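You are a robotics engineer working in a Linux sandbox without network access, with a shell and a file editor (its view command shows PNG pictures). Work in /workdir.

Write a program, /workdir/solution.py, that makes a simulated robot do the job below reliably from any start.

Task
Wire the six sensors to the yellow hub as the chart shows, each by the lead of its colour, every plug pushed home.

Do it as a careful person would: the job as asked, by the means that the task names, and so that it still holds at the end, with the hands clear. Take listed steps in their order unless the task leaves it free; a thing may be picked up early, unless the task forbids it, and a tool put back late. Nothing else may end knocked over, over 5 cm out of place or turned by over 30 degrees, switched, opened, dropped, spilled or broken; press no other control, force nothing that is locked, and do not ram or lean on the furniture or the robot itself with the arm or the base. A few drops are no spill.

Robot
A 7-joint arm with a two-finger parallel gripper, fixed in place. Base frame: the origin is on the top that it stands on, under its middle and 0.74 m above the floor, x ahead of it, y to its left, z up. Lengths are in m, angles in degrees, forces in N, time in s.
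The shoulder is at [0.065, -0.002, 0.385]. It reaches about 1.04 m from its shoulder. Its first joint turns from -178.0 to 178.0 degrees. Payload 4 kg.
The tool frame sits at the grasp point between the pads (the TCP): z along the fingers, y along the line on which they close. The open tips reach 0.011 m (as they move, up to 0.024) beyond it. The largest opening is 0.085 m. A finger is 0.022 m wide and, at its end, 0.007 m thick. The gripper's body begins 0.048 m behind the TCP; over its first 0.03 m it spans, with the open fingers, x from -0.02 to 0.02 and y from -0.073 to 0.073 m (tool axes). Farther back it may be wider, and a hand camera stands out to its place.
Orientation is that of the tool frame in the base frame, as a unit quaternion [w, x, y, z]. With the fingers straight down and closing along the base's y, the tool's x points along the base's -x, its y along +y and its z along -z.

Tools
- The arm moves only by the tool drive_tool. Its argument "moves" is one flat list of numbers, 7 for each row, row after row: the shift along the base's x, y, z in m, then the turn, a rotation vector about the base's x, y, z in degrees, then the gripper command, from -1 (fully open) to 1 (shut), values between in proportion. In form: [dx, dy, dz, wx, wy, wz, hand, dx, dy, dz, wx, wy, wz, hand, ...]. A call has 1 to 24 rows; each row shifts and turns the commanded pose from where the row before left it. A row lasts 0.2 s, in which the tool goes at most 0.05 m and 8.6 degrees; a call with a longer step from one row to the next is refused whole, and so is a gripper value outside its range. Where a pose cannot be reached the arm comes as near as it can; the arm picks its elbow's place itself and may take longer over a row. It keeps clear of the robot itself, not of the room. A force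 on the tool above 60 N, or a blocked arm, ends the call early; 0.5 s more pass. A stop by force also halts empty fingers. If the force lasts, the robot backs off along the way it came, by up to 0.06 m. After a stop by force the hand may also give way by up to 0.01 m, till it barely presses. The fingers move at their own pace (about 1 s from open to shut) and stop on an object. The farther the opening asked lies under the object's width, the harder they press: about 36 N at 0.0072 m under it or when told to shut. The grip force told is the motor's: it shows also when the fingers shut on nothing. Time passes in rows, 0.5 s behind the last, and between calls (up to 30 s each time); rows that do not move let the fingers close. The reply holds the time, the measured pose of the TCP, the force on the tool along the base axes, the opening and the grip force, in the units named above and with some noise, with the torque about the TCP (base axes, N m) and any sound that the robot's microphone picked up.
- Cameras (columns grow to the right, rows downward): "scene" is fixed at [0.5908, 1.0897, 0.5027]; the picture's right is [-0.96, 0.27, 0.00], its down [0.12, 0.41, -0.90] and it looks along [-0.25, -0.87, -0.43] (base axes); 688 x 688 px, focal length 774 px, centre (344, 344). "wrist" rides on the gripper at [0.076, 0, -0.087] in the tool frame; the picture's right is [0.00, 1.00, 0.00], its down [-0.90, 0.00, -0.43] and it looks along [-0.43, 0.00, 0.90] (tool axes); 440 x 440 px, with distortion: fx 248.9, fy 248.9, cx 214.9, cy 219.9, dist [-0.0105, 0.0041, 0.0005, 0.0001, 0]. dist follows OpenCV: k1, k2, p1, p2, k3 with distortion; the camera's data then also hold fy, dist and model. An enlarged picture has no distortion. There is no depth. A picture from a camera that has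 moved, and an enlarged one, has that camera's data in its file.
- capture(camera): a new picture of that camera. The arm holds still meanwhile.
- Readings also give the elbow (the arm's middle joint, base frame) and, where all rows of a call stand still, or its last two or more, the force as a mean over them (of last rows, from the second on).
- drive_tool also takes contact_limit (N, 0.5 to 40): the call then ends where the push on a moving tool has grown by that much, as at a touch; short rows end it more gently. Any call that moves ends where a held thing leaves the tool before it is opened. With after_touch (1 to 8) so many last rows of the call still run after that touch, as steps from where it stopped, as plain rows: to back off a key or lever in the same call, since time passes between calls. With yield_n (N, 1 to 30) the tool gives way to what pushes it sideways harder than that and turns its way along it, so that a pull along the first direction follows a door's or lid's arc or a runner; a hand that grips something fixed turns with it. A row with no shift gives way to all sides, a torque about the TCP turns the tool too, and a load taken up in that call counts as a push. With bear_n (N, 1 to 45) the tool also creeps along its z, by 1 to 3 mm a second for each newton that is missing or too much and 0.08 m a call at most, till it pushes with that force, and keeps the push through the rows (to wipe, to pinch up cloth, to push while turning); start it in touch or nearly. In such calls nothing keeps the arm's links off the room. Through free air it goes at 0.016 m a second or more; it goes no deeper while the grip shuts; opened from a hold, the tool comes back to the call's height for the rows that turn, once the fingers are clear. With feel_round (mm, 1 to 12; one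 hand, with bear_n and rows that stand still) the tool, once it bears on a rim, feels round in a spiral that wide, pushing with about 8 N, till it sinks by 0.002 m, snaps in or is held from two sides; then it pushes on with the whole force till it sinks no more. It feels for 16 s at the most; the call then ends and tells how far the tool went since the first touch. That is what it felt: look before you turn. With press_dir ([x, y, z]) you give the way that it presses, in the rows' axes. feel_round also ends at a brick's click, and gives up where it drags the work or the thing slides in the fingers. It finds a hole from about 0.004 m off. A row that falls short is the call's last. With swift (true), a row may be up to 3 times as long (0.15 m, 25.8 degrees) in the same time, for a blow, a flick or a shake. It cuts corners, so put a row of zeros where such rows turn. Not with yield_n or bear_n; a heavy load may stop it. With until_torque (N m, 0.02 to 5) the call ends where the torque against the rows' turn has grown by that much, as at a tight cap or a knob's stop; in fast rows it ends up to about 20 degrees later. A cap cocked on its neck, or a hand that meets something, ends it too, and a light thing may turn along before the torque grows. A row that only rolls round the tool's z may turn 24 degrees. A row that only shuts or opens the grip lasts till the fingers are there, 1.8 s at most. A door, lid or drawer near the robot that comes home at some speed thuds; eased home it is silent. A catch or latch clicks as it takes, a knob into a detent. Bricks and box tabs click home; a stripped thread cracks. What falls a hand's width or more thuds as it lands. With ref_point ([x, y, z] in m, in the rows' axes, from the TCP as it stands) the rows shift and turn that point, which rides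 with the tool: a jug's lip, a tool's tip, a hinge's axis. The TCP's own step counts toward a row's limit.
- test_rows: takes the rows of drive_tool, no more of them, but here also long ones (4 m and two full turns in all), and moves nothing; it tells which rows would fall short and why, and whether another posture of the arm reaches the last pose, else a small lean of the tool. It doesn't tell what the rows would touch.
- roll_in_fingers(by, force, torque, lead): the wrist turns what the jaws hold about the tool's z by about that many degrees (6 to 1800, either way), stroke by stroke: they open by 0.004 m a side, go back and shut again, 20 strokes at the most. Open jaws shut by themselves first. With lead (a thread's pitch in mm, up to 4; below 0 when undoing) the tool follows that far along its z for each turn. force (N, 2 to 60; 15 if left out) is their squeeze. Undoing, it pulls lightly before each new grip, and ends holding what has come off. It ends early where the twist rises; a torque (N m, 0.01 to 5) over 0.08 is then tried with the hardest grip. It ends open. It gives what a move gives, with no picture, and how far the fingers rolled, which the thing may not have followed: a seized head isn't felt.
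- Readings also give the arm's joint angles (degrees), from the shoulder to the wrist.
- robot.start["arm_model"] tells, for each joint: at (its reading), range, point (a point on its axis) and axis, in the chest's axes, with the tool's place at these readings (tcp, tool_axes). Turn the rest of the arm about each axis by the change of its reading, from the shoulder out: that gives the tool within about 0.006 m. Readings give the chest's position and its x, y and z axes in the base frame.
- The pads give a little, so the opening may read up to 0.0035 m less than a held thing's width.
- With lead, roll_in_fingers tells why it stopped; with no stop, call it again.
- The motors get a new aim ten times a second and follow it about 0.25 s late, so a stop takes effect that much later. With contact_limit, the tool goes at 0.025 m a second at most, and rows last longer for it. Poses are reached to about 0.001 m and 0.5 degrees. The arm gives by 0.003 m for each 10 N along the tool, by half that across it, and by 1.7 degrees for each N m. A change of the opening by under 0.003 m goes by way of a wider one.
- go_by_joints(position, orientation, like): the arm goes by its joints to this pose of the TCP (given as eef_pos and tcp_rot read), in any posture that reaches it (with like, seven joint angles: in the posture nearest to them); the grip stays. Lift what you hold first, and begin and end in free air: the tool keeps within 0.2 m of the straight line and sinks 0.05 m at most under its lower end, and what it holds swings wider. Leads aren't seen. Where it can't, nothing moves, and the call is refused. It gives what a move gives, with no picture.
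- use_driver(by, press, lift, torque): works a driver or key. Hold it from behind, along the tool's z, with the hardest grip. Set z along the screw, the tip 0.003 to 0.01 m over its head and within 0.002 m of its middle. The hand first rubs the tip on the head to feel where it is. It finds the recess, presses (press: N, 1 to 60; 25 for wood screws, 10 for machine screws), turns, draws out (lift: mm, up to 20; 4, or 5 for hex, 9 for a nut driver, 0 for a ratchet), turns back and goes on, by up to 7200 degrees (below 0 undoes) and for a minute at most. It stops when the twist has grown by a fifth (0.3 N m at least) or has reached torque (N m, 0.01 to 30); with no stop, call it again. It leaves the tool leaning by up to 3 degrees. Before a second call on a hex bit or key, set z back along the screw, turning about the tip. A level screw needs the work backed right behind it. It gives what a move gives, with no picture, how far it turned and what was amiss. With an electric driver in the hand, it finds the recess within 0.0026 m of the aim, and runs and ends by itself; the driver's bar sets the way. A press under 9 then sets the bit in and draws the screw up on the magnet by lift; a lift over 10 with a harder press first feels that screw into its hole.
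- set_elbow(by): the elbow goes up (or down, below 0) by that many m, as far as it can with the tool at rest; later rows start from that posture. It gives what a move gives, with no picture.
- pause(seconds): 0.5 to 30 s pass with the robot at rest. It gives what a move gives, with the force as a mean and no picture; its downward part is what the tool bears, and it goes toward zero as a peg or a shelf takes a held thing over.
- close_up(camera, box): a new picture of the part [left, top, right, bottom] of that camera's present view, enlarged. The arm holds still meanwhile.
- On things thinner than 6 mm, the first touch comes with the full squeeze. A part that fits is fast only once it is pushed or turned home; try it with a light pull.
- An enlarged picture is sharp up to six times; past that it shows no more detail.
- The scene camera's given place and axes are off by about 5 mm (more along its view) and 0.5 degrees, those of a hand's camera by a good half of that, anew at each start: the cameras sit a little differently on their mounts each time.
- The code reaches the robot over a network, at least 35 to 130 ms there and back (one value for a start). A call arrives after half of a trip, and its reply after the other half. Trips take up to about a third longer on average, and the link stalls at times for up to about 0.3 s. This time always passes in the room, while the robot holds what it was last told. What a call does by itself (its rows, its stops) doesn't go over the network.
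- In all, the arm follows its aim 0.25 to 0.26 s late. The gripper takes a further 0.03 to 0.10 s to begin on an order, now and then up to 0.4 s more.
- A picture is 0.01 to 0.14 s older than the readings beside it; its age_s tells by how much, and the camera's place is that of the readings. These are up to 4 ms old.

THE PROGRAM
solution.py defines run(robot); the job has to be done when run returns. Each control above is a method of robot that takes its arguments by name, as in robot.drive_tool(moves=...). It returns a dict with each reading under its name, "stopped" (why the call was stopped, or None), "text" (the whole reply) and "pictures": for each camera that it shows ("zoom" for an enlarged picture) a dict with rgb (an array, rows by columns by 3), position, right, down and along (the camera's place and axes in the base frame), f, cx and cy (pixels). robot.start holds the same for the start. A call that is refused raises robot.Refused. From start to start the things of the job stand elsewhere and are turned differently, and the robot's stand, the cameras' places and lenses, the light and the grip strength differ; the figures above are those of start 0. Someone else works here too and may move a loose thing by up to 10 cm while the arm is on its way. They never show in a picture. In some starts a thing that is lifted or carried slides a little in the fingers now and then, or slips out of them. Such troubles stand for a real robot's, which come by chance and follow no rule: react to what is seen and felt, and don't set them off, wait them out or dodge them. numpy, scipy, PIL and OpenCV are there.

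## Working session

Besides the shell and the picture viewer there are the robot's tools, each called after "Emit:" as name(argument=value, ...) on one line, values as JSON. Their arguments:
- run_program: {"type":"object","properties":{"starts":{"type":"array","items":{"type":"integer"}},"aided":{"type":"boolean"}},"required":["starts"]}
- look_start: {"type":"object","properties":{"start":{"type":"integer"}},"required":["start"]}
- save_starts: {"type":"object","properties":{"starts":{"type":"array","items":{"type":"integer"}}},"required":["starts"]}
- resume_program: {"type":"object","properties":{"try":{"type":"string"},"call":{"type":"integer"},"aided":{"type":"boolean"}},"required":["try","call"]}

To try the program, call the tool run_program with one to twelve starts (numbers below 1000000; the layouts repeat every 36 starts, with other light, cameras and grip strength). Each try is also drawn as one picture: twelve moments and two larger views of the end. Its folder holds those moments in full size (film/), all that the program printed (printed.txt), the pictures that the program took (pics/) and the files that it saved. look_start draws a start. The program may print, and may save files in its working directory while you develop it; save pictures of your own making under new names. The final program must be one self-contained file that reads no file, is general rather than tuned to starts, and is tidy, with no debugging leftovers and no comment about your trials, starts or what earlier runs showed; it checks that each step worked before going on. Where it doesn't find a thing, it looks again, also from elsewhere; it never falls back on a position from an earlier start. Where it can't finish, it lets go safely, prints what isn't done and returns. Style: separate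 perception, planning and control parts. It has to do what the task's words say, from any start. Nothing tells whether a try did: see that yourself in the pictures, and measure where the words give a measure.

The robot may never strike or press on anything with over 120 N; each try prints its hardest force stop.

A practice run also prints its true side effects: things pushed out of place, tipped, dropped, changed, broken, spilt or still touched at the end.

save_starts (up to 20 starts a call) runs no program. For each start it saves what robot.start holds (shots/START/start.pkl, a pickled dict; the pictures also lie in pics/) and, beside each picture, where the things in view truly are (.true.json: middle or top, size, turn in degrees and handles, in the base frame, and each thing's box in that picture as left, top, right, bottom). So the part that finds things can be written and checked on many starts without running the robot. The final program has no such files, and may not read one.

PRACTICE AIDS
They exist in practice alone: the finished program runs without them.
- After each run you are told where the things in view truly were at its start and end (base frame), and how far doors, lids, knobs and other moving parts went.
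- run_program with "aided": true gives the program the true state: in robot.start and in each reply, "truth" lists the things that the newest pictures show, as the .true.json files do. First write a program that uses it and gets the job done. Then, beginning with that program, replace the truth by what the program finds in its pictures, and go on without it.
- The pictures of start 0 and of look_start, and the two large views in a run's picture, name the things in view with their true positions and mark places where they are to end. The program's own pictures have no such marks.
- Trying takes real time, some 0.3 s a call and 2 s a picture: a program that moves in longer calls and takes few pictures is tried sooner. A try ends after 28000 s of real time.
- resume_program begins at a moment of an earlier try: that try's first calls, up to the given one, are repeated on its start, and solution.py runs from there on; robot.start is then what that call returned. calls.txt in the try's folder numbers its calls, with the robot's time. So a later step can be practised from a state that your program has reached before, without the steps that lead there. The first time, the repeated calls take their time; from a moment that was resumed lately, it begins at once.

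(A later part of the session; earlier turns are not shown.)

View /workdir/v/a.jpg

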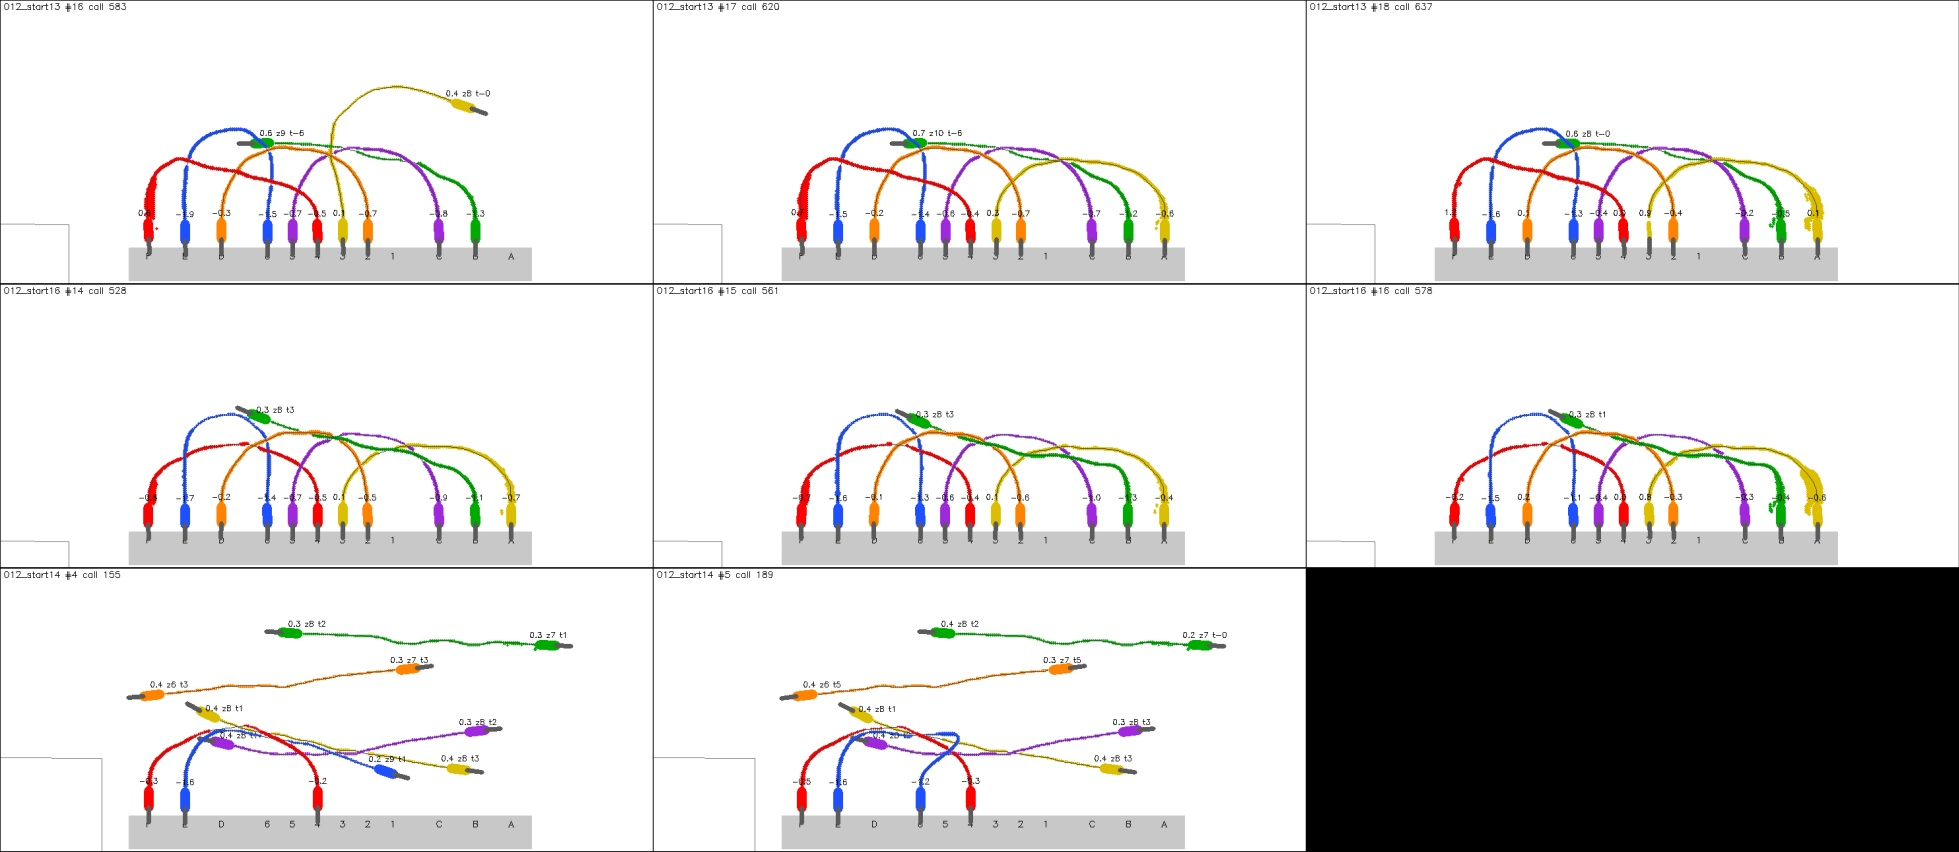

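```bash
cd /workdir; cat src/a_head.py src/f_moves.py
```

```text
"""Wires six sensors to the yellow hub as the chart behind it shows.

Perception finds the rail that carries hub and sensors, reads the chart and
locates the plugs.  Planning picks the next plug that can be gripped, or a lead
to pull clear first.  Control grips, carries and pushes each plug home.
"""
from dataclasses import dataclass, replace
from functools import lru_cache
from itertools import islice, product

import cv2
import numpy as np
from scipy import ndimage, optimize, sparse
from scipy.spatial import cKDTree
from scipy.spatial.transform import Rotation

# ---------------------------------------------------------------------------
# The things and the robot (lengths in m)
# ---------------------------------------------------------------------------
# Rail frame: u runs along the rail from sensor F to sensor A, v out of the
# socket faces, z up from the bench; the origin lies under the hub face's middle.
SOCKET_U = {"A": 0.275, "B": 0.220, "C": 0.165, "D": -0.165, "E": -0.220, "F": -0.275,
            "1": 0.095, "2": 0.057, "3": 0.019, "4": -0.019, "5": -0.057, "6": -0.095}
SENSORS, PORTS = "ABCDEF", "123456"
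SOCKET_Z = 0.045
HOLE_RADIUS, RING_RADIUS = 0.0050, 0.0089
HUB_BOX = ((-0.116, 0.116), (-0.048, 0.0), (0.014, 0.082))
RAIL_BOX = ((-0.305, 0.305), (-0.060, 0.001), (0.0, 0.082))
CHART_BOX = ((-0.6, 0.6), (-0.4, -0.095), (0.0, 0.35))
TOOL_RACK_BOX = ((0.425, 0.7), (0.06, 0.3), (0.0, 0.15))
SENSOR_BACK_V, SENSOR_TOP = -0.048, 0.080
# The part of the bench where the leads may lie, and the step in which cables are traced.
SURVEY_U, SURVEY_V, PATH_STEP = (-0.50, 0.48), (-0.05, 0.37), 0.005

# A plug's parts, as distances back from its tip; pushed home, it is in by HOME_DEPTH.
HOME_DEPTH, NUT_END, GRIP_BACK, BOOT_END, PLUG_LENGTH = 0.0106, 0.023, 0.035, 0.041, 0.053
BOOT_LEFT = PLUG_LENGTH - GRIP_BACK
PLUG_RADIUS, CABLE_RADIUS, CABLE_LENGTH = 0.0075, 0.0025, 0.36
# The coloured boot: distance from the tip, radius, and the radius's change with that distance.
BOOT_PROFILE = np.array([(s, 0.0073, 0.0) for s in (0.025, 0.029, 0.033, 0.037, 0.040)]
                        + [(s, 0.0032 + 0.2 * (PLUG_LENGTH - s), -0.2) for s in (0.046, 0.048, 0.050, 0.052)]
                        + [(0.056, 0.0024, 0.0)])
# The plug's circular edges, and points on its flanks: distance from the tip, and radius.
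PLUG_RIMS = ((0.00075, 0.00445), (0.01055, 0.0073), (0.02295, 0.0072), (0.0532, 0.0030))
PLUG_FLANKS = ([(s, 0.0045) for s in (0.001, 0.003, 0.005)] + [(s, 0.00785) for s in (0.012, 0.015, 0.018, 0.021)]
               + [(0.034, 0.0075), (0.038, 0.0075), (0.046, 0.0042), (0.048, 0.0038), (0.050, 0.0034), (0.052, 0.0030)])

# Shares of red, green and blue in each lead's colour and in the bench's wood.
LEAD_CHROMA = {"yellow": (0.498, 0.402, 0.100), "green": (0.230, 0.515, 0.255),
               "purple": (0.346, 0.217, 0.437), "orange": (0.585, 0.282, 0.133),
               "blue": (0.215, 0.293, 0.492), "red": (0.646, 0.198, 0.156)}
COLOURS = tuple(LEAD_CHROMA)
LEAST_SHARE = np.array([0.44, 0.28, 0.27, 0.42, 0.14, 0.28])
WOOD_CHROMA = np.array([0.422, 0.339, 0.239])

CAMERA_AT = np.array([0.0763, 0.0, -0.0871])
CAMERA_AXES = np.array([[0.0, -0.90259, -0.43051], [1.0, 0.0, 0.0], [0.0, -0.43051, 0.90259]])
CAMERA_TILT = 25.5
FULL_OPENING, FINGER_REACH, FINGER_HALF_WIDTH, FINGER_THICKNESS = 0.085, 0.024, 0.011, 0.007
SHOULDER = np.array([0.06, 0.0, 0.385])
STAND_BOX = ((-0.25, 0.125), (-0.11, 0.225), (0.0, 0.104))
WRIST_TO_TCP = 0.310
WRIST_RANGE, WRIST_TURN = (0.275, 0.720), 165
UP = np.array([0.0, 0.0, 1.0])


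class Trouble(Exception):
    """A step has failed in a way that the job cannot recover from."""


class Mishap(Exception):
    """A step has failed, and the bench needs a new look."""


def unit(vector):
    return np.asarray(vector, float) / np.linalg.norm(vector)


def heading(degrees):
    return np.array([np.cos(np.radians(degrees)), np.sin(np.radians(degrees)), 0.0])


def bearing(vector):
    return float(np.degrees(np.arctan2(vector[1], vector[0])))


def wrapped(degrees):
    return (degrees + 180.0) % 360.0 - 180.0


def turn(rotation_vector):
    """The rotation matrix of a rotation vector in degrees."""
    return Rotation.from_rotvec(rotation_vector, degrees=True).as_matrix()


@dataclass
class Pose:
    """A pose of the tool.  With all angles at 0 the fingers point down and the camera is on the +x side.

    yaw turns the camera's side, roll leans the tool about the level line towards
    that side, and pitch then leans its top towards the camera's side.
    """
    position: np.ndarray
    yaw: float
    pitch: float = 0.0
    roll: float = 0.0

    @classmethod
    def of(cls, position, axes):
        yaw, roll, pitch = Rotation.from_matrix(axes * [1, -1, -1]).as_euler("ZXY", degrees=True)
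        return cls(np.array(position, float), yaw, pitch, roll)

    @property
    def axes(self):
        return Rotation.from_euler("ZXY", [self.yaw, self.roll, self.pitch], degrees=True).as_matrix() * [1, -1, -1]

    def moved(self, shift):
        return replace(self, position=self.position + shift)

    def at_height(self, z):
        return self.moved(UP * (z - self.position[2]))

    def drawn_back(self, distance):
        return self.moved(-distance * self.axes[:, 2])


@dataclass
class Rail:
    """The pose of the rail on the bench."""
    x: float
    y: float
    yaw: float

    @property
    def axes(self):
        return turn([0, 0, self.yaw])

    @property
    def outward(self):
        return heading(self.yaw + 90)

    def to_base(self, points):
        return np.asarray(points, float) @ self.axes.T + [self.x, self.y, 0.0]

    def to_rail(self, points):
        return (np.asarray(points, float) - [self.x, self.y, 0.0]) @ self.axes

    def socket(self, name):
        return self.to_base([SOCKET_U[name], 0.0, SOCKET_Z])


# ---------------------------------------------------------------------------
# Planning: room for the hand
# ---------------------------------------------------------------------------
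RELEASE_OPENING = 0.023


@lru_cache(maxsize=None)
def hand_points(opening):
    """Points on the outside of the gripper, its camera and its counterweight, in the tool frame."""
    half = opening / 2
    z, x, y = np.array([(-0.068, 0.014, 0.062 + 0.3 * half), (-0.030, 0.014, half + 0.033),
                        (-0.021, 0.014, half + 0.028), (-0.013, 0.011, half + 0.016), (0.008, 0.011, half + 0.013),
                        (FINGER_REACH, FINGER_HALF_WIDTH, half + FINGER_THICKNESS)]).T
    fingers = [(across * np.interp(level, z, x), side * np.interp(level, z, y), level)
               for level in np.linspace(z[0], z[-1], 20) for across in (-1, 0, 1) for side in (-1, 1)]
    links = product((-0.02, 0.02), (-half - 0.012, 0.0, half + 0.012), np.linspace(-0.06, -0.016, 5))
    body = [radius * heading(angle) + level * UP for angle in range(0, 360, 30)
            for radius, level in ((0.036, -0.068), (0.039, -0.10), (0.047, -0.15), (0.047, -0.22))]
    boxes = (((0.062, 0.098), (-0.013, 0.013), (-0.112, -0.082)), ((-0.060, -0.038), (-0.022, 0.022), (-0.113, -0.078)))
    return np.vstack([fingers, list(links), body, *map(box_corners, boxes)])


def box_distance(points, box):
    low, high = np.array(box).T
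    return np.linalg.norm(np.maximum(0, np.maximum(low - points, points - high)), axis=-1)


class Bench:
    """The result of a survey, and what it leaves room for."""

    def __init__(self, rail, wiring, leads):
        self.rail, self.wiring, self.leads = rail, wiring, leads
        self.plugs = [(plug, socket) for lead in leads for plug, socket in zip(lead.ends, lead.sockets)]
        parts = [(lead.colour, lead.cable, CABLE_RADIUS) for lead in leads]
        for plug, _ in self.plugs:
            parts += [(plug.colour, plug.back(np.linspace(0.016, 0.038, 6)), PLUG_RADIUS),
                      (plug.colour, plug.back(np.array([0.003, 0.008, 0.044, 0.049])), 0.0045)]
        self.points = np.vstack([points for _, points, _ in parts])
        self.colours = np.concatenate([[colour] * len(points) for colour, points, _ in parts])
        self.radii = np.concatenate([[radius] * len(points) for _, points, radius in parts])
        self.anchored = np.isin(self.colours, [plug.colour for plug, socket in self.plugs if socket])

    def hand_gap(self, pose, opening, own=None):
        """The distance from the hand to the nearest fixed thing or plug in a socket, other than `own`."""
        points = pose.position + hand_points(opening) @ pose.axes.T
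        local = self.rail.to_rail(points)
        gaps = [box_distance(points, STAND_BOX) - 0.008]
        gaps += [box_distance(local, box) for box in (RAIL_BOX, CHART_BOX, TOOL_RACK_BOX)]
        for _, socket in self.plugs:
            if socket and socket != own:
                axis = ((SOCKET_U[socket],) * 2, (0.0, 0.036), (SOCKET_Z,) * 2)
                gaps.append(box_distance(local, axis) - PLUG_RADIUS)
        return np.min(gaps)

    def fits(self, pose, opening, own=None):
        return reachable(pose) and self.hand_gap(pose, opening, own) > 0.002

    def fingers_free(self, pose, opening, colour):
        """Whether nothing but the lead to be gripped lies under or between the fingers."""
        x, y, z = ((self.points - pose.position) @ pose.axes).T
        gripped = (self.colours == colour) & (np.abs(y) < 0.008)
        return not np.any(~gripped & (np.abs(x) < FINGER_HALF_WIDTH + self.radii) & (z - self.radii < FINGER_REACH)
                          & (np.abs(y) < opening / 2 + FINGER_THICKNESS + self.radii + 0.0005))

    def covered(self, colour, points, reach):
        """For each point of a lead, whether another lead passes over it within this reach."""
        others = self.points[self.colours != colour]
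        near = np.linalg.norm(points[:, None, :2] - others[:, :2], axis=-1) < reach
        return np.any(near & (others[:, 2] > points[:, 2:] + 0.004), axis=1)

    def in_the_way(self, colour, spot, shifts):
        """For each low move of the fingers from the spot, how far they would run into other plugged-in leads."""
        hanging = self.points[self.anchored & (self.colours != colour), :2]
        ways = spot[:2] + np.linspace(0, 1, 25)[:, None, None] * shifts[:, :2]
        gaps = cKDTree(np.vstack([hanging, [9.0, 9.0]])).query(ways)[0]
        closing = np.maximum.accumulate(np.minimum(gaps, 0.022)) - gaps
        return np.maximum(closing.max(0), 0) * np.where(gaps[2:].min(0) < 0.005, 3, 1)

    def awkwardness(self, colour, middles, ways):
        """For each place and direction of a plug, how hard it would be to grip there (0 if easy)."""
        u, v, _ = self.rail.to_rail(middles).T
        radius = np.linalg.norm((middles - SHOULDER)[:, :2], axis=1)
        rail_gap = np.hypot(np.maximum(np.abs(u) - RAIL_BOX[0][1], 0) * 2, np.maximum(v, 0))
        others = cKDTree(np.vstack([self.points[self.colours != colour, :2], [9.0, 9.0]]))
        crowd = np.min([others.query((middles + along * ways)[:, :2])[0] for along in (-0.012, 0, 0.012, 0.028)], axis=0)
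        excesses = [(0.035 + 0.045 * np.abs(ways @ self.rail.axes[:, 0]) - rail_gap) / 0.02, (0.036 - crowd) / 0.014,
                    (radius - 0.73) / 0.05, (0.27 - radius) / 0.04, (v - 0.26) / 0.012, (u - 0.35) / 0.015,
                    (0.10 - box_distance(middles, STAND_BOX)) / 0.03, (0.01 - v) / 0.02]
        for lead in self.leads:
            if lead.ends and all(lead.sockets):
                loop = self.rail.to_rail(lead.path)
                excesses.append(0.6 * np.any((np.abs(loop[:, :1] - u) < 0.005) & (loop[:, 1:2] > v), axis=0))
        for _, socket in self.plugs:
            if socket:
                excesses.append((0.055 - np.hypot(u - SOCKET_U[socket], np.maximum(v - 0.04, 0))) / 0.02)
        return np.maximum(excesses, 0).sum(0)


# ---------------------------------------------------------------------------
# Planning: grips
# ---------------------------------------------------------------------------
@dataclass
class Grip:
    """A way to take hold of a lead at `spot`, where it has this radius and runs along `way`."""
    spot: np.ndarray
    way: np.ndarray
    radius: float
    pose: Pose
    opening: float
    cost: float


def grip_styles(spot, way, radius):
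    """Tool poses that pinch the lead at the spot, each with its cost, the best first.

    The tool may lean along the lead for reach, lean sideways to clear the rail, have its camera on
    either side, and stay above cables that lie on the bench; all that costs depth of bite.
    """
    on_plug = radius > CABLE_RADIUS
    leans, banks = ((0, 8, 15, 21), (7, 13, 18, 26, 34)) if on_plug else ((0, 8, 16, 24), (6,))
    rolls = (0, *banks, *np.negative(banks))
    floors = (0.0006, 0.0052) if on_plug else (0.0,)
    styles = []
    for flipped, lean, roll, floor in product((False, True), leans, rolls, floors):
        pitch, bank = np.radians([lean, abs(roll)])
        drop = FINGER_HALF_WIDTH * np.sin(pitch) * np.cos(bank) + (radius + FINGER_THICKNESS) * np.sin(bank)
        bite = min((spot[2] - floor - drop) / (np.cos(pitch) * np.cos(bank)), 0.007)
        corner_bite = bite + 0.9 * FINGER_HALF_WIDTH * np.tan(pitch)
        if bite >= 0.002 if on_plug else corner_bite >= 0.0012:
            centre = spot + way * (0.0002 * lean if on_plug else 0.0)
            pose = Pose(centre, bearing(-way) + 180 * flipped, -lean if flipped else lean, roll)
            cost = 2 * ((0.007 - max(bite, 0.001)) / 0.0047) ** 2 + 0.02 * (lean + abs(roll)) + 0.4 * flipped
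            styles.append((cost, pose.drawn_back(FINGER_REACH - bite)))
    return sorted(styles, key=lambda style: style[0])


def grips_at(bench, colour, spot, way, radius, own=None):
    """The grips at this spot for which the arm has reach and the hand has room, the best first."""
    for cost, pose in grip_styles(spot, way, radius):
        if not (reachable(pose) and reachable(pose.drawn_back(0.03))):
            continue
        for gap in (0.006, 0.0035):
            opening = 2 * (radius + gap)
            if (bench.fingers_free(pose, opening, colour) and bench.fits(pose, opening, own)
                    and bench.hand_gap(pose.drawn_back(0.03), opening, own) > 0.002):
                yield Grip(spot, way, radius, pose, opening, cost + 50 * (0.006 - gap))
                break


def settled(plug):
    """The plug, put level on the bench if that is where it seems to lie."""
    if plug.middle[2] > PLUG_RADIUS + 0.002 or abs(plug.way[2]) > 0.2:
        return plug
    way = heading(bearing(plug.way))
    return replace(plug, tip=plug.middle * [1, 1, 0] + PLUG_RADIUS * UP + GRIP_BACK * way, way=way)


def centred(hold):
    """A plug, given in the tool frame, as it lies once the pads have shut on it."""
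    way = unit(hold.way * [1, 0, 1])
    return replace(hold, tip=hold.middle * [1, 0, 1] + GRIP_BACK * way, way=way)


def spot_offset(colour, grip, sights):
    """How far to the side of the grip's spot the lead lies in these sights."""
    offsets = np.outer(np.linspace(-0.008, 0.008, 33), unit(np.cross(UP, grip.way)))
    depths = np.mean([sight.inside(colour, grip.spot + offsets + along * grip.way)
                      for sight in sights for along in (-0.004, 0.0, 0.004)], axis=0)
    if not np.nan_to_num(depths, nan=-1).max() > -0.001:
        raise Mishap("the lead is not where it was seen")
    return offsets[np.nanargmax(depths)]


def carry_poses(start, end):
    """The way of a held plug from just above the bench to above `end`."""
    near_stand = min(box_distance(pose.position, STAND_BOX) for pose in (start, end)) < 0.06
    height = 0.145 if near_stand else 0.12
    way = (end.position - start.position) * [1, 1, 0]
    risen = start.moved(way * min(0.5, 0.025 / max(np.linalg.norm(way), 1e-3)))
    return [within_reach(pose.at_height(height)) for pose in (risen, end)]


def socket_pose(bench, hold, socket, roll):
    """The tool pose in which the held plug (given in the tool frame) is home in the socket."""
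    flipped = hold.way[0] > 0
    pose = Pose(np.zeros(3), bench.rail.yaw + 90 + 180 * flipped, np.degrees(np.arctan(-hold.way[2] / hold.way[0])), roll)
    return pose.moved(home_plug(hold.colour, bench.rail, socket).tip - pose.axes @ hold.tip)


def socket_roll(bench, hold, socket):
    """The least roll about the plug's axis at which the socket is in reach, or None."""
    for roll in sorted(range(-36, 37, 4), key=abs):
        home = socket_pose(bench, hold, socket, roll)
        before = home.moved(bench.rail.outward * 0.025)
        if all(map(reachable, (before, before.moved(0.06 * UP)))) and bench.fits(home, RELEASE_OPENING, socket):
            return roll
    return None


def swing_between(start, end):
    """How far the tool turns about the vertical on its way between the poses."""
    return (wrist_turn(end) + bearing(end.position - SHOULDER)) - (wrist_turn(start) + bearing(start.position - SHOULDER))


# ---------------------------------------------------------------------------
# Planning: the next step
# ---------------------------------------------------------------------------
@dataclass
class Step:
    """connect: put the plug in the socket.  shift: lift the lead to `goal`.  rake: press on it and draw it there."""
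    kind: str
    plug: Plug
    grip: Grip
    goal: Pose
    cost: float
    socket: str = None
    in_socket: bool = False


def connect_step(bench, plug, socket, in_socket=False):
    """The best way to bring this plug home in the socket, or None."""
    plug, best = settled(plug), None
    for grip in grips_at(bench, plug.colour, plug.middle, plug.way, PLUG_RADIUS, socket if in_socket else None):
        if best and grip.cost > best.cost:
            break
        hold = plug.in_tool(grip.pose)
        roll = grip.pose.roll if in_socket else socket_roll(bench, hold, socket)
        if roll is not None:
            goal = socket_pose(bench, hold, socket, roll)
            cost = grip.cost + 0.01 * abs(roll) + 0.03 * max(0, abs(goal.pitch) - 12)
            if abs(swing_between(grip.pose, goal)) < 185 and (not best or cost < best.cost):
                best = Step("connect", plug, grip, goal, cost, socket, in_socket)
    return best


def loop_cost(bench, lead):
    """How much the lead, once plugged in at both ends, would bar the way to other leads' loose plugs."""
    first, second = (SOCKET_U[socket] for socket in bench.wiring[lead.colour])
    depth, t = 0.26 - 0.46 * abs(first - second), np.linspace(0, 1, 40)
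    loop = np.column_stack([first + (second - first) * t * t * (3 - 2 * t), 0.043 + depth * 3 * t * (1 - t)])
    cost = 0.0
    for plug, socket in bench.plugs:
        if not socket and plug.colour != lead.colour:
            place = bench.rail.to_rail(plug.middle)[:2]
            cost += np.clip((0.045 - np.linalg.norm(loop - place, axis=1).min()) / 0.02, 0, 1)
            cost += np.clip((0.1 - place[1]) / 0.025, 0, 2.5) * (min(first, second) - 0.06 < place[0] < max(first, second) + 0.06)
    for other in bench.leads:
        if other.ends and not all(other.sockets) and other is not lead:
            u, v, _ = bench.rail.to_rail(other.path).T
            cost += sum(np.clip((0.13 - v[np.abs(u - leg) < 0.01].min(initial=1.0)) / 0.06, 0, 1.2) for leg in (first, second))
    return cost


def cover_cost(bench, lead, end):
    """The risk that lifting this end scoops up other leads, or winds it round them."""
    plug, path = lead.ends[end], lead.path_from(end)
    on_plug = bench.covered(lead.colour, plug.back(np.linspace(-0.004, PLUG_LENGTH + 0.01, 12)), 0.011).any()
    crossings = ndimage.label(bench.covered(lead.colour, path[:int(0.2 / PATH_STEP)], 0.007))[1]
    return 7.0 * on_plug + 1.0 * crossings


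def trailing_cost(bench, lead, end, socket):
    """How badly the lead's other end would come to lie if this end went into the socket first."""
    plug, other = lead.ends[end], lead.ends[1 - end]
    other_socket = next(name for name in bench.wiring[lead.colour] if name != socket)
    crossed = ((other.middle - plug.middle) @ bench.rail.axes[:, 0]) * (SOCKET_U[other_socket] - SOCKET_U[socket]) < 0
    pivot = bench.rail.socket(socket) * [1, 1, 0] + 0.085 * bench.rail.outward
    way, distance = heading(bearing(other.middle - pivot)), np.linalg.norm(other.middle - pivot)
    pushed = max(0.0, 0.31 - distance)
    place = pivot + way * (0.31 - 0.3 * pushed)
    return 6 * crossed + 25 * pushed + 0.4 * min(bench.awkwardness(lead.colour, place[None], way[None])[0], 5)


def connect_steps(bench, lead):
    for end, (plug, stuck_in) in enumerate(zip(lead.ends, lead.sockets)):
        if stuck_in or not plug.seen:
            continue
        for socket in bench.wiring[lead.colour]:
            if socket not in lead.sockets:
                step = connect_step(bench, plug, socket)
                if step:
                    trailing = 0 if any(lead.sockets) else trailing_cost(bench, lead, end, socket)
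                    yield end, replace(step, cost=step.cost + cover_cost(bench, lead, end) + trailing)


def handles(lead, end):
    """Spots by which this end can be moved: distance from its plug's middle, spot, way towards the tip, radius."""
    plug, other, path = lead.ends[end], lead.ends[1 - end], lead.path_from(end)
    if plug.seen:
        yield 0.0, settled(plug).middle, settled(plug).way, PLUG_RADIUS
    for index in range(4, len(path) - (22 if lead.sockets[1 - end] else 8)):
        in_sight = np.any(np.linalg.norm(lead.cable - path[index], axis=1) < 0.004)
        if in_sight and index % (2 if index < 18 else 4) == 0:
            spot = path[index] if path[index, 2] > 0.005 else path[index] * [1, 1, 0] + CABLE_RADIUS * UP
            yield BOOT_LEFT + index * PATH_STEP, spot, heading(bearing(path[index - 2] - path[index + 2])), CABLE_RADIUS
    if other.seen and not lead.sockets[1 - end]:
        yield 2 * BOOT_LEFT + CABLE_LENGTH, settled(other).middle, -settled(other).way, PLUG_RADIUS


def dragged(chain, shifts):
    """The place and direction of a chain's last link after its first point is drawn along each of the shifts."""
    links = np.linalg.norm(np.diff(chain, axis=0), axis=1)
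    points = np.repeat(chain[:, None], len(shifts), axis=1)
    for _ in range(10):
        points[0] += shifts / 10
        for index, link in enumerate(links):
            ways = points[index + 1] - points[index]
            ways /= np.linalg.norm(ways, axis=1, keepdims=True)
            points[index + 1] = points[index] + link * ways
    return points[-1], ways


def shift_options(lead, end, distance, spot, way):
    """Moves of a handle (shifts, turns), and the plug's expected middle and direction after each.

    A short piece of cable carries its plug along stiffly; behind a long piece the plug trails.
    """
    plug = lead.ends[end]
    shifts = np.array([length * heading(angle) for length in (0.04, 0.07, 0.10, 0.13, 0.16) for angle in range(0, 360, 20)])
    if distance < 0.10:
        spins = np.repeat([0, 30, -30, 60, -60], len(shifts))
        shifts, turns = np.tile(shifts, (5, 1)), turn(np.outer(spins, UP))
        return shifts, spins, spot + shifts + turns @ (plug.middle - spot), turns @ plug.way
    shifts = shifts[shifts @ way < 0.1 * np.linalg.norm(shifts, axis=1)]
    between = lead.path_from(end)[:round((distance - BOOT_LEFT) / PATH_STEP) - 3][4::6][::-1]
    middles, ways = dragged(np.vstack([spot, between, plug.middle]) * [1, 1, 0], shifts)
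    return shifts, np.zeros(len(shifts)), middles + PLUG_RADIUS * UP, ways


def slack_cost(bench, lead, end, distance, spot, shifts):
    """What shifts of a handle cost by pulling at the lead's other end, kinking the cable or pushing that end about."""
    other = lead.ends[1 - end]
    rest = CABLE_LENGTH + BOOT_LEFT - distance
    span, spans = (np.linalg.norm(place - other.back(PLUG_LENGTH), axis=-1) for place in (spot, spot + shifts))
    if lead.sockets[1 - end]:
        kink = 40 * np.maximum(min(rest - 0.06, 0.13, span) - spans, 0)
        return np.where(spans > max(rest - 0.03, span - 0.005), np.inf, kink)
    moved = np.abs(spans - span) if rest > 0 else np.linalg.norm(shifts, axis=1)
    ways = np.tile(other.way, (len(shifts), 1))
    places = other.middle + (ways * (ways * shifts).sum(1, keepdims=True) if rest > 0 else shifts)
    before = bench.awkwardness(lead.colour, other.middle[None], ways[:1])
    return 3 * moved + 0.4 * np.maximum(bench.awkwardness(lead.colour, places, ways) - before, 0)


def shift_steps(bench, lead, end):
    """Ways to lift the lead by some handle and lay it down so that this end's plug can be gripped."""
    plug = lead.ends[end]
    before = bench.awkwardness(lead.colour, plug.middle[None], plug.way[None])
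    for distance, spot, way, radius in handles(lead, end):
        outward = way if distance < CABLE_LENGTH else -way
        grips = list(islice(grips_at(bench, lead.colour, spot, outward, radius), 3))
        if not grips:
            continue
        shifts, spins, middles, ways = shift_options(lead, end, distance, spot, way)
        after, sprung_back = (bench.awkwardness(lead.colour, middles + share * (plug.middle - middles), ways) for share in (0, 0.3))
        costs = (0.7 * after + 0.5 * sprung_back + 3 * np.clip(1 - (before - after), 0, 1)
                 + slack_cost(bench, lead, end, distance, spot, shifts) + 200 * bench.in_the_way(lead.colour, spot, shifts)
                 + 2 * np.linalg.norm(shifts, axis=1) + np.abs(spins) / 120 + 6 * min(distance, 0.1)
                 + np.maximum(bench.rail.to_rail(spot + shifts)[:, 1] - 0.26, 0) / 0.01
                 + 3 * (np.linalg.norm((middles - plug.middle)[:, :2], axis=1) < 0.025))
        for choice, grip in product(np.argsort(costs)[:25], grips):
            target = (spot + shifts[choice]) * [1, 1, 0] + UP * max(radius + 0.002, min(spot[2], 0.012))
            goal = replace(grip.pose, yaw=grip.pose.yaw + spins[choice],
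                           position=target + turn([0, 0, spins[choice]]) @ (grip.pose.position - spot))
            if np.isfinite(costs[choice]) and abs(swing_between(grip.pose, goal)) < 90 and bench.fits(goal, grip.opening):
                yield Step("shift", plug, grip, goal, 2.5 + 0.4 * grip.cost + costs[choice])
                break


def rake_steps(bench, lead, end):
    """Ways to draw this end away from the rail with the shut fingers, where there is no room to grip it."""
    plug, rail = lead.ends[end], bench.rail
    for distance, spot, way, radius in handles(lead, end):
        v = rail.to_rail(spot)[1]
        if distance > 0.13 or not 0.012 < v < 0.07 or spot[2] > 0.015 or abs(way @ rail.outward) > 0.7:
            continue
        tip = spot + rail.outward * (max(0.0235, v - radius - 0.014) - v) + radius * UP
        for roll in (0, 10, -10, 20, -20):
            pose = Pose(tip, rail.yaw + 90, 0.0, roll).drawn_back(FINGER_REACH)
            goals = [pose.moved(rail.outward * max(target - v, target - 0.05)) for target in (0.09, 0.105, 0.12)]
            if bench.fits(pose, 0.0) and bench.fits(goals[-1], 0.0):
                shifts = np.array([goal.position - pose.position for goal in goals])
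                costs = (bench.awkwardness(lead.colour, plug.middle + 0.85 * shifts, np.tile(plug.way, (3, 1)))
                         + 300 * bench.in_the_way(lead.colour, tip, shifts))
                cost = 4 + 0.5 * costs.min() + 10 * abs(distance - 0.04) + 40 * max(0, 0.025 - v) + 0.02 * abs(roll)
                yield Step("rake", plug, Grip(spot, way, radius, pose, 0.0, 0.0), goals[int(costs.argmin())], cost)
                break


def lead_cost(bench, lead):
    """Half-wired leads come first, then those near the rail, which later loops would bury."""
    if any(lead.sockets):
        return -3.0
    return 28 * bench.rail.to_rail(lead.path)[:, 1].mean() + 2 * loop_cost(bench, lead)


def repeat_cost(step, tried):
    """What speaks against a step among those tried since a plug last went home."""
    cost = 0.0
    for earlier in tried:
        if earlier.plug.colour == step.plug.colour:
            cost += 1.2 * (step.kind != "connect")
            if earlier.kind == step.kind and np.linalg.norm(step.plug.middle - earlier.plug.middle) < 0.03:
                cost += 0.8 + 2.0 * (np.linalg.norm(step.grip.spot - earlier.grip.spot) < 0.015)
    return cost


def lead_steps(bench, lead, tried):
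    """Ways to connect the lead's loose ends and, if none is good, ways to move them to better places."""
    connects = list(connect_steps(bench, lead))
    steps = [step for _, step in connects]
    if min((step.cost + repeat_cost(step, tried) for step in steps), default=np.inf) > 2.5:
        for end in (0, 1):
            if not lead.sockets[end]:
                easy = any(own == end and step.cost + repeat_cost(step, tried) < 4 for own, step in connects)
                steps += [replace(step, cost=step.cost + 3 * easy)
                          for step in (*shift_steps(bench, lead, end), *rake_steps(bench, lead, end))]
    return steps


def plan_steps(bench, unsure, tried):
    """All useful next steps, the best first.  The plugs in the `unsure` sockets need another push."""
    pushes = [connect_step(bench, plug, socket, in_socket=True) for plug, socket in bench.plugs if socket in unsure]
    steps = [replace(step, cost=-5.0) for step in pushes if step]
    for lead in bench.leads:
        if lead.ends and not all(lead.sockets):
            priority = lead_cost(bench, lead)
            steps += [replace(step, cost=step.cost + priority) for step in lead_steps(bench, lead, tried)]
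    return sorted((replace(step, cost=step.cost + repeat_cost(step, tried)) for step in steps), key=lambda step: step.cost)
```

```bash
cd /workdir; cat src/d_leads.py
```

```text
# ---------------------------------------------------------------------------
# Perception: colours of the leads
# ---------------------------------------------------------------------------
def white_balance(view, rail):
    """Gains for red, green and blue that give the bench's wood its standard colour and a brightness of 1."""
    spots = np.stack(np.meshgrid(np.linspace(-0.25, 0.3, 40), np.linspace(0.03, 0.25, 20), [0.0]), -1)
    spots = rail.to_base(spots.reshape(-1, 3))
    return WOOD_CHROMA / np.median(view.sample(view.rgb.astype(np.float32), spots[view.shows(spots)]), axis=0)


def beyond_plain(chroma):
    """How far a chroma lies from all blends of wood and grey."""
    to_grey = 1 / 3 - WOOD_CHROMA
    offset = np.asarray(chroma) - WOOD_CHROMA
    return offset - np.clip(offset @ to_grey / (to_grey @ to_grey), 0, 1)[..., None] * to_grey


def colour_labels(lit):
    """For each pixel of a white-balanced image the index of its lead colour, or -1."""
    brightness = lit.sum(-1, keepdims=True)
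    offset = beyond_plain(lit / np.maximum(brightness, 1e-3)) * np.minimum(brightness / 0.3, 1)
    colours = beyond_plain(list(LEAD_CHROMA.values()))
    sizes = np.linalg.norm(colours, axis=1)
    along = offset @ colours.T / sizes
    nearest = along.argmax(-1)
    return np.where(along.max(-1) > (LEAST_SHARE * sizes)[nearest], nearest, -1)


def square(size):
    return np.ones((int(size) | 1,) * 2, np.uint8)


class Sight:
    """An enlarged view, split into the leads' colours."""

    def __init__(self, view, gains):
        self.view = view
        lit = cv2.GaussianBlur(view.rgb.astype(np.float32), (0, 0), 0.7) * np.float32(gains)
        self.labels = colour_labels(cv2.resize(lit, None, fx=2, fy=2))
        self.blue_share = lit[..., 2] / np.maximum(lit.sum(-1), 1e-3)
        dark = (lit.sum(-1) < 0.6) & (self.blue_share > 0.29) & (self.labels[::2, ::2] < 0)
        self.hidden = cv2.dilate(cv2.morphologyEx(dark.astype(np.uint8), cv2.MORPH_OPEN, square(19)), square(7)) > 0
        self.depths = {}

    def depth_map(self, colour):
        """How many pixels inside the colour's outline each pixel lies; the outline runs on under other leads."""
        if colour not in self.depths:
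            mask = cv2.morphologyEx(np.uint8(self.labels == COLOURS.index(colour)), cv2.MORPH_OPEN, square(3))
            closed = cv2.morphologyEx(mask, cv2.MORPH_CLOSE, square(0.018 * self.view.f / self.view.position[2]))
            mask |= closed & cv2.dilate(np.uint8(self.labels >= 0), square(3))
            mask = cv2.morphologyEx(mask, cv2.MORPH_CLOSE, square(5))
            holes, count = ndimage.label(1 - mask)
            mask[np.bincount(holes.ravel())[holes] < (0.02 * self.view.f / self.view.position[2]) ** 2] = 1
            inside, outside = (cv2.distanceTransform(part, cv2.DIST_L2, 5) for part in (mask, 1 - mask))
            signed = np.where(mask, inside - 0.5, 0.5 - np.minimum(outside, 200))
            self.depths[colour] = cv2.resize(signed, None, fx=0.5, fy=0.5, interpolation=cv2.INTER_AREA) / 2
        return self.depths[colour]

    def inside(self, colour, points):
        """How far inside the colour's outline the points appear (below 0 outside, NaN if not shown)."""
        pixels = self.view.project(points)
        values = ndimage.map_coordinates(self.depth_map(colour), pixels.T[::-1], order=1, cval=np.nan)
        return values * ((points - self.view.position) @ self.view.axes[:, 2]) / self.view.f


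# ---------------------------------------------------------------------------
# Perception: plugs
# ---------------------------------------------------------------------------
@dataclass
class Plug:
    """A plug: its tip, the direction in which the tip points, and how ill it matches the pictures."""
    colour: str
    tip: np.ndarray
    way: np.ndarray
    misfit: float = 0.0

    def back(self, distance):
        return self.tip - np.multiply.outer(distance, self.way)

    @property
    def middle(self):
        return self.back(GRIP_BACK)

    @property
    def seen(self):
        return self.misfit < 0.0011

    def in_tool(self, pose):
        axes = pose.axes
        return replace(self, tip=(self.tip - pose.position) @ axes, way=self.way @ axes)

    def in_base(self, pose):
        axes = pose.axes
        return replace(self, tip=pose.position + axes @ self.tip, way=axes @ self.way)


def plug_outline(plug, eye):
    """Points on the outline of the plug's coloured part, as seen from the eye."""
    distance, radius, slope = BOOT_PROFILE.T
    ray = unit(plug.back(BOOT_END) - eye)
    facing = unit((ray @ plug.way) * plug.way - ray)
    side = np.cross(facing, plug.way)
    lean = np.clip(slope * (ray @ plug.way) / abs(ray @ facing), -0.95, 0.95)
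    centres = plug.back(distance) + np.outer(radius * lean, facing)
    across = np.outer(radius * np.sqrt(1 - lean ** 2), side)
    angles = np.radians(np.linspace(-55, 55, 7))
    rim = plug.back(NUT_END) + radius[0] * (np.outer(np.cos(angles), facing) + np.outer(np.sin(angles), side))
    return np.vstack([centres + across, centres - across, rim])


def outline_misses(plug, sights):
    return np.concatenate([sight.inside(plug.colour, plug_outline(plug, sight.view.position)) for sight in sights])


def fit_plug(guess, sights, spread, up=UP):
    """Moves the plug until its outline matches the sights.

    `spread` tells how far it may be from the guess: along, sideways and up in m, then turned and tilted in radians.
    """
    side = unit(np.cross(up, guess.way))
    top = np.cross(guess.way, side)

    def plug_at(change):
        along, sideways, lift, swing, tilt = change[:5] * spread
        way = unit(guess.way + swing * side + tilt * top)
        return Plug(guess.colour, guess.middle + along * guess.way + sideways * side + lift * top + GRIP_BACK * way, way)

    def misses(change):
        """The last of the changes is how much wider than true the colour's outline appears."""
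        return outline_misses(plug_at(change), sights) - 0.0005 * change[5]

    def residuals(change):
        scaled = np.nan_to_num(misses(change)) / 0.0005
        return np.concatenate([np.sign(scaled) * np.sqrt(2 * np.sqrt(1 + scaled ** 2) - 2), change])

    def slopes(change):
        here = residuals(change)
        return np.column_stack([(residuals(change + step) - here) / 0.01 for step in 0.01 * np.eye(6)])

    change = optimize.least_squares(residuals, np.zeros(6), slopes, max_nfev=30, xtol=1e-3, ftol=1e-4).x
    change[5] = np.clip(change[5], -1, 2)
    left = np.abs(misses(change))
    left = left[np.isfinite(left)]
    return replace(plug_at(change), misfit=np.minimum(left, 0.003).mean() if len(left) >= 20 else np.inf)


def plug_edges(plug, eye):
    """Points on the edges of the whole plug as seen from the eye, and each edge's direction."""
    ray = unit(plug.middle - eye)
    facing = unit((ray @ plug.way) * plug.way - ray)
    side = np.cross(facing, plug.way)
    rims = [(plug.back(distance) + radius * (np.cos(angle) * facing + np.sin(angle) * side),
             np.cos(angle) * side - np.sin(angle) * facing)
            for (distance, radius), angle in product(PLUG_RIMS, np.radians(np.linspace(-60, 60, 9)))]
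    flanks = [(plug.back(distance) + sign * radius * side, plug.way)
              for (distance, radius), sign in product(PLUG_FLANKS, (-1, 1))]
    return map(np.array, zip(*rims, *flanks))


def fit_edges(guess, view, spread, up=UP):
    """Like `fit_plug`, but by the edges in one close view; the misfit runs from 0 to 1."""
    side = unit(np.cross(up, guess.way))
    axes = np.array([guess.way, side, np.cross(guess.way, side)])
    points, tangents = plug_edges(guess, view.position)
    length, width, height = axes @ (points - guess.middle).T
    runs = view.project(points + 0.001 * tangents) - view.project(points)
    run_x, run_y = (runs / np.linalg.norm(runs, axis=1, keepdims=True)).T[..., None]
    image = np.log(view.rgb.astype(np.float32) + 12)

    def misfits(changes, slopes):
        along, sideways, lift, swing, tilt = (changes * spread).T[..., None]
        local = [along + length * np.cos(tilt) - height * np.sin(tilt), sideways + width + swing * length,
                 lift + height * np.cos(tilt) + length * np.sin(tilt)]
        dx, dy = np.split(view.sample(slopes, guess.middle + np.stack(local, -1) @ axes), 2, axis=-1)
        sharpness = np.linalg.norm(dx * run_y - dy * run_x, axis=-1) - np.linalg.norm(dx * run_x + dy * run_y, axis=-1)
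        return 1 - np.tanh(np.maximum(sharpness, 0) / 0.06).mean(-1) + 0.015 * np.sum(np.hypot(1, changes) - 1, axis=-1)

    random = np.random.default_rng(0)
    changes, size = 1.3 * random.normal(size=(4000, 5)), 0.4
    for blur, rounds in ((0.0006, 3), (0.00025, 6)):
        sigma = blur * view.f / np.linalg.norm(guess.middle - view.position)
        smooth = cv2.GaussianBlur(image, (0, 0), sigma)
        slopes = np.dstack([cv2.Sobel(smooth, cv2.CV_32F, *order, scale=sigma / 8) for order in ((1, 0), (0, 1))])
        for _ in range(rounds):
            costs = misfits(changes, slopes)
            best = changes[np.argsort(costs)[:25]]
            changes = np.vstack([best, np.repeat(best, 24, axis=0) + size * random.normal(size=(600, 5))])
            size *= 0.7
    *shift, swing, tilt = best[0] * spread
    way = unit([np.cos(tilt), swing, np.sin(tilt)]) @ axes
    return Plug(guess.colour, guess.middle + shift @ axes + GRIP_BACK * way, way, costs.min())


def held_plug(expected, view, up):
    """The plug between the fingers: as expected but for a small play sideways, unless it has clearly slid."""
    unmoved = fit_edges(expected, view, [0.001, 0.001, 0.0004, 0.02, 0.008], up)
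    slid = fit_edges(expected, view, [0.004, 0.001, 0.002, 0.02, 0.1], up)
    if slid.misfit < min(unmoved.misfit - 0.05, 0.35):
        return slid
    return unmoved if unmoved.misfit < 0.4 else expected


def metal_share(plug, sights):
    """How much of the nut and the tip looks like bare metal."""
    points = plug.back(np.linspace(0.003, NUT_END - 0.003, 9))
    shares = np.concatenate([sight.view.sample(sight.blue_share, points) for sight in sights])
    return np.sum(np.abs(shares - 1 / 3) < 0.055) / max(np.sum(shares > 0), 1)


def sights_of(point, stations):
    """Of each station the sight that shows the point best, if any does."""
    def shows(sight):
        return sight.view.shows(point, margin=20) and not sight.view.sample(np.uint8(sight.hidden), point)

    def off_centre(sight):
        return np.linalg.norm(sight.view.project(point) - len(sight.view.rgb) / 2)

    return [min(filter(shows, sights), key=off_centre) for sights in stations if any(map(shows, sights))]


def without_worst(plug, sights):
    """The sights but the one that agrees least with the plug, which another lead may cover there."""
    return sorted(sights, key=lambda sight: np.fmin(np.abs(outline_misses(plug, [sight])), 0.004).mean())[:-1]


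def plug_at_boot(colour, boot, sights):
    """The plug that best fits a thick spot of a lead."""
    def lack_of_metal(plug):
        return 0.002 * max(0.0, 0.5 - metal_share(plug, sights))

    def misfit(plug):
        return np.fmin(np.abs(outline_misses(plug, sights)), 0.004).mean() + lack_of_metal(plug)

    guesses = [Plug(colour, boot + ahead * heading(angle), heading(angle))
               for angle in range(0, 360, 15) for ahead in (0.029, 0.034, 0.039)]
    plug = fit_plug(min(guesses, key=misfit), sights, [0.01, 0.01, 0.01, 0.5, 0.3])
    if not plug.seen and len(sights) > 2:
        return plug_at_boot(colour, boot, without_worst(plug, sights))
    return replace(plug, misfit=plug.misfit + lack_of_metal(plug))


def home_plug(colour, rail, socket):
    return Plug(colour, rail.socket(socket) - HOME_DEPTH * rail.outward, -rail.outward)


def plug_in_socket(colour, rail, socket, stations):
    """The plug of this colour that sticks in the socket, home or not, or None."""
    home = home_plug(colour, rail, socket)
    sights = sights_of(home.middle, stations)
    if len(sights) < 2:
        return None
    spread = [0.006, 0.0015, 0.0015, 0.05, 0.05]
    plug = fit_plug(home, sights, spread)
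    if not plug.seen and len(sights) > 2:
        plug = fit_plug(home, without_worst(plug, sights), spread)
    return plug if plug.misfit < 0.0016 and socket_of(plug, rail, socket) else None


def depth_short(plug, rail):
    """How far a plug in a socket is from being home."""
    return rail.to_rail(plug.tip)[1] + HOME_DEPTH


def inspect_socket(colour, rail, socket, sight):
    """How far the socket's plug is from home in a close sight; None if no plug of this colour is in it."""
    home = home_plug(colour, rail, socket)
    if np.sum(sight.inside(colour, home.back(np.linspace(NUT_END, PLUG_LENGTH, 15))) > 0.001) < 4:
        return None
    return depth_short(fit_edges(home, sight.view, [0.003, 0.0006, 0.0003, 0.025, 0.01]), rail)


# ---------------------------------------------------------------------------
# Perception: whole leads
# ---------------------------------------------------------------------------
@dataclass
class Lead:
    """What a survey shows of one lead."""
    colour: str
    cable: np.ndarray   # all points found along the cable's middle
    path: np.ndarray    # the cable's course in even steps, from the first end to the second
    ends: list          # its two plugs, or none if it is not in view
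    sockets: list       # for each end the socket that it sticks in, or None

    def path_from(self, end):
        return self.path[::-1] if end else self.path


def lead_volume(stations, colour, rail, grid, levels):
    """How deep inside the colour's outline each cell lies in the two least favourable of the stations' views."""
    rows, columns = grid.shape[:2]
    cells = np.float32([[0, 0], [columns - 1, 0], [0, rows - 1], [columns - 1, rows - 1]])
    corners = grid[[0, 0, -1, -1], [0, -1, 0, -1]]
    lowest = np.full((len(levels), rows, columns), np.inf, np.float32)
    second, votes = lowest.copy(), np.zeros(lowest.shape, np.uint8)
    for sights in stations:
        seen = np.full(lowest.shape, np.nan, np.float32)
        for sight in sights:
            view, along = sight.view, sight.view.axes[:, 2]
            hidden = np.uint8(sight.hidden)
            if colour == "yellow":
                hub = fill_outline(0 * hidden, view.project(rail.to_base(box_corners(HUB_BOX))))
                hidden |= cv2.dilate(hub, square(9))
            depths = np.where(hidden, np.nan, sight.depth_map(colour)).astype(np.float32)
            scale = np.float32((grid - view.position) @ along / view.f)
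            for layer, level in zip(seen, levels):
                to_pixels = cv2.getPerspectiveTransform(cells, np.float32(view.project(corners + UP * level)))
                values = cv2.warpPerspective(depths, to_pixels, (columns, rows), borderValue=np.nan,
                                             flags=cv2.INTER_LINEAR | cv2.WARP_INVERSE_MAP)
                np.fmax(layer, values * (scale + np.float32(level * along[2] / view.f)), out=layer)
        second = np.fmin(second, np.maximum(lowest, seen))
        lowest, votes = np.fmin(lowest, seen), votes + np.isfinite(seen)
    depth = np.where(votes >= 3, (lowest + second) / 2, lowest)
    return np.where(votes >= 2, np.maximum(depth, -0.003), -0.003)


def lead_points(stations, colour, rail):
    """Points along the middle of a lead, with its radius at each, carved from several views."""
    u, v = np.meshgrid(np.arange(*SURVEY_U, 0.0015), np.arange(*SURVEY_V, 0.0015))
    grid = rail.to_base(np.stack([u, v, 0 * u], -1))
    levels = np.arange(0.0, 0.1, 0.0025)
    volume = lead_volume(stations, colour, rail, grid, levels)
    volume[:, (np.abs(u) < RAIL_BOX[0][1]) & (v < 0.003)] = -0.003
    volume[np.multiply.outer(levels > 0.018, u > TOOL_RACK_BOX[0][0] - 0.035)] = -0.003
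    radius = volume.max(0)
    weights = np.maximum(volume - (radius - 0.001), 0) * (radius > 0)
    moment, mass = (cv2.GaussianBlur(np.float32(layer), (0, 0), 1.5)
                    for layer in (np.tensordot(levels, weights, 1), weights.sum(0)))
    ridge = (radius > 0.0005) & (radius > cv2.dilate(radius, square(3)) - 0.0008)
    pieces, count = ndimage.label(cv2.dilate(np.uint8(ridge), square(3)))
    ridge &= np.bincount(pieces[ridge], minlength=count + 1)[pieces] >= 8
    return grid[ridge] + np.outer(np.maximum(moment[ridge] / mass[ridge], CABLE_RADIUS), UP), radius[ridge]


def off_axis(points, plug, length=PLUG_LENGTH):
    """How far the points lie from the plug's axis, seen from above."""
    axis = plug.back(np.linspace(0, length, 20))
    return np.linalg.norm(points[:, None, :2] - axis[:, :2], axis=-1).min(1)


def find_plugs(stations, colour, points, radii, known):
    """The known plugs, made up to two from the lead's thick spots."""
    found, untried = [], radii > 0.004
    for plug in known:
        untried &= off_axis(points, plug) > 0.012
    while untried.any() and len(found) < 8:
        boot = points[np.argmax(radii * untried)]
        untried &= np.linalg.norm(points - boot, axis=1) > 0.02
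        sights = sights_of(boot, stations)
        if len(sights) >= 2:
            found.append(plug_at_boot(colour, boot, sights))
    plugs = list(known)
    for plug in sorted(found, key=lambda plug: plug.misfit):
        if plug.seen and len(plugs) < 2 and all(np.linalg.norm(plug.middle - other.middle) > 0.012 for other in plugs):
            plugs.append(plug)
    return plugs


def trace_cable(points, plugs):
    """The cable's course from the first plug to the second, or as far as it can be followed."""
    nodes = np.vstack([plug.back(PLUG_LENGTH) for plug in plugs] + [points])
    gaps = np.linalg.norm(nodes[:, None] - nodes, axis=-1)
    graph = sparse.csr_matrix(np.where(gaps < (np.inf if len(plugs) == 2 else 0.15), gaps + gaps ** 2 / 0.01, 0))

    def farthest(start):
        """The node to which the way leads over the most points, and each node's forerunner on its way."""
        before = sparse.csgraph.dijkstra(graph, indices=start, return_predecessors=True)[1]
        hops = sparse.csgraph.dijkstra(sparse.csgraph.reconstruct_path(graph, before), indices=start, unweighted=True)
        return int(np.argmax(np.where(np.isfinite(hops), hops, -1))), before

    labels = sparse.csgraph.connected_components(graph)[1]
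    start = 0 if plugs else farthest(int(np.argmax(labels == np.bincount(labels).argmax())))[0]
    last, before = farthest(start)
    order = [1 if len(plugs) == 2 else last]
    while order[-1] != start:
        order.append(before[order[-1]])
    course = nodes[order[::-1]]
    run = np.concatenate([[0], np.cumsum(np.linalg.norm(np.diff(course[:, :2], axis=0), axis=1))])
    even = np.column_stack([np.interp(np.arange(0, run[-1] + 1e-6, PATH_STEP), run, part) for part in course.T])
    return ndimage.gaussian_filter1d(even, 1.0, axis=0, mode="nearest")


def continued(path, way):
    """The path, cut or carried on along the way to the length of a cable."""
    count = round(CABLE_LENGTH / PATH_STEP)
    return np.vstack([path, path[-1] + np.outer(np.arange(1, count + 1) * PATH_STEP, way)])[:count + 1]


def socket_of(plug, rail, sockets):
    """The one of these sockets that the plug sticks in, or None."""
    for socket in sockets:
        u, v, z = rail.to_rail(plug.middle) - rail.to_rail(home_plug(plug.colour, rail, socket).middle)
        if np.hypot(u, z) < 0.007 and v < HOME_DEPTH + 0.002 and plug.way @ rail.outward < -0.9:
            return socket
    return None


def find_lead(stations, colour, rail, sockets, filled):
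    """The lead of this colour; an end whose plug is not made out gets a guessed one that is not `seen`.

    The sockets in `filled` are known to hold their plugs, even if other leads cover them.
    """
    points, radii = lead_points(stations, colour, rail)
    plugged = [plug_in_socket(colour, rail, socket, stations) or (socket in filled and home_plug(colour, rail, socket))
               for socket in sockets]
    ends = find_plugs(stations, colour, points, radii, [plug for plug in plugged if plug])
    for plug in ends:
        points = points[off_axis(points, plug, PLUG_LENGTH - 0.01) > 0.012]
    points[points[:, 2] < 0.0055, 2] = CABLE_RADIUS
    if len(points) < 20 and not ends:
        return Lead(colour, points, points, [], [])
    path = trace_cable(points, ends)
    points = points[cKDTree(path).query(points)[0] < 0.03]
    if len(ends) == 1:
        path = continued(path, heading(bearing(path[-1] - path[-7]) if len(path) > 8 else bearing(-ends[0].way)))
    if len(path) <= 8 and not ends:
        return Lead(colour, points, points, [], [])
    for course in [path, path[::-1]][len(ends):]:
        way = heading(bearing(course[0] - course[6]))
        ends.append(Plug(colour, course[0] * [1, 1, 0] + PLUG_RADIUS * UP + PLUG_LENGTH * way, way, np.inf))
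    return Lead(colour, points, path, ends, [socket_of(plug, rail, sockets) for plug in ends])
```

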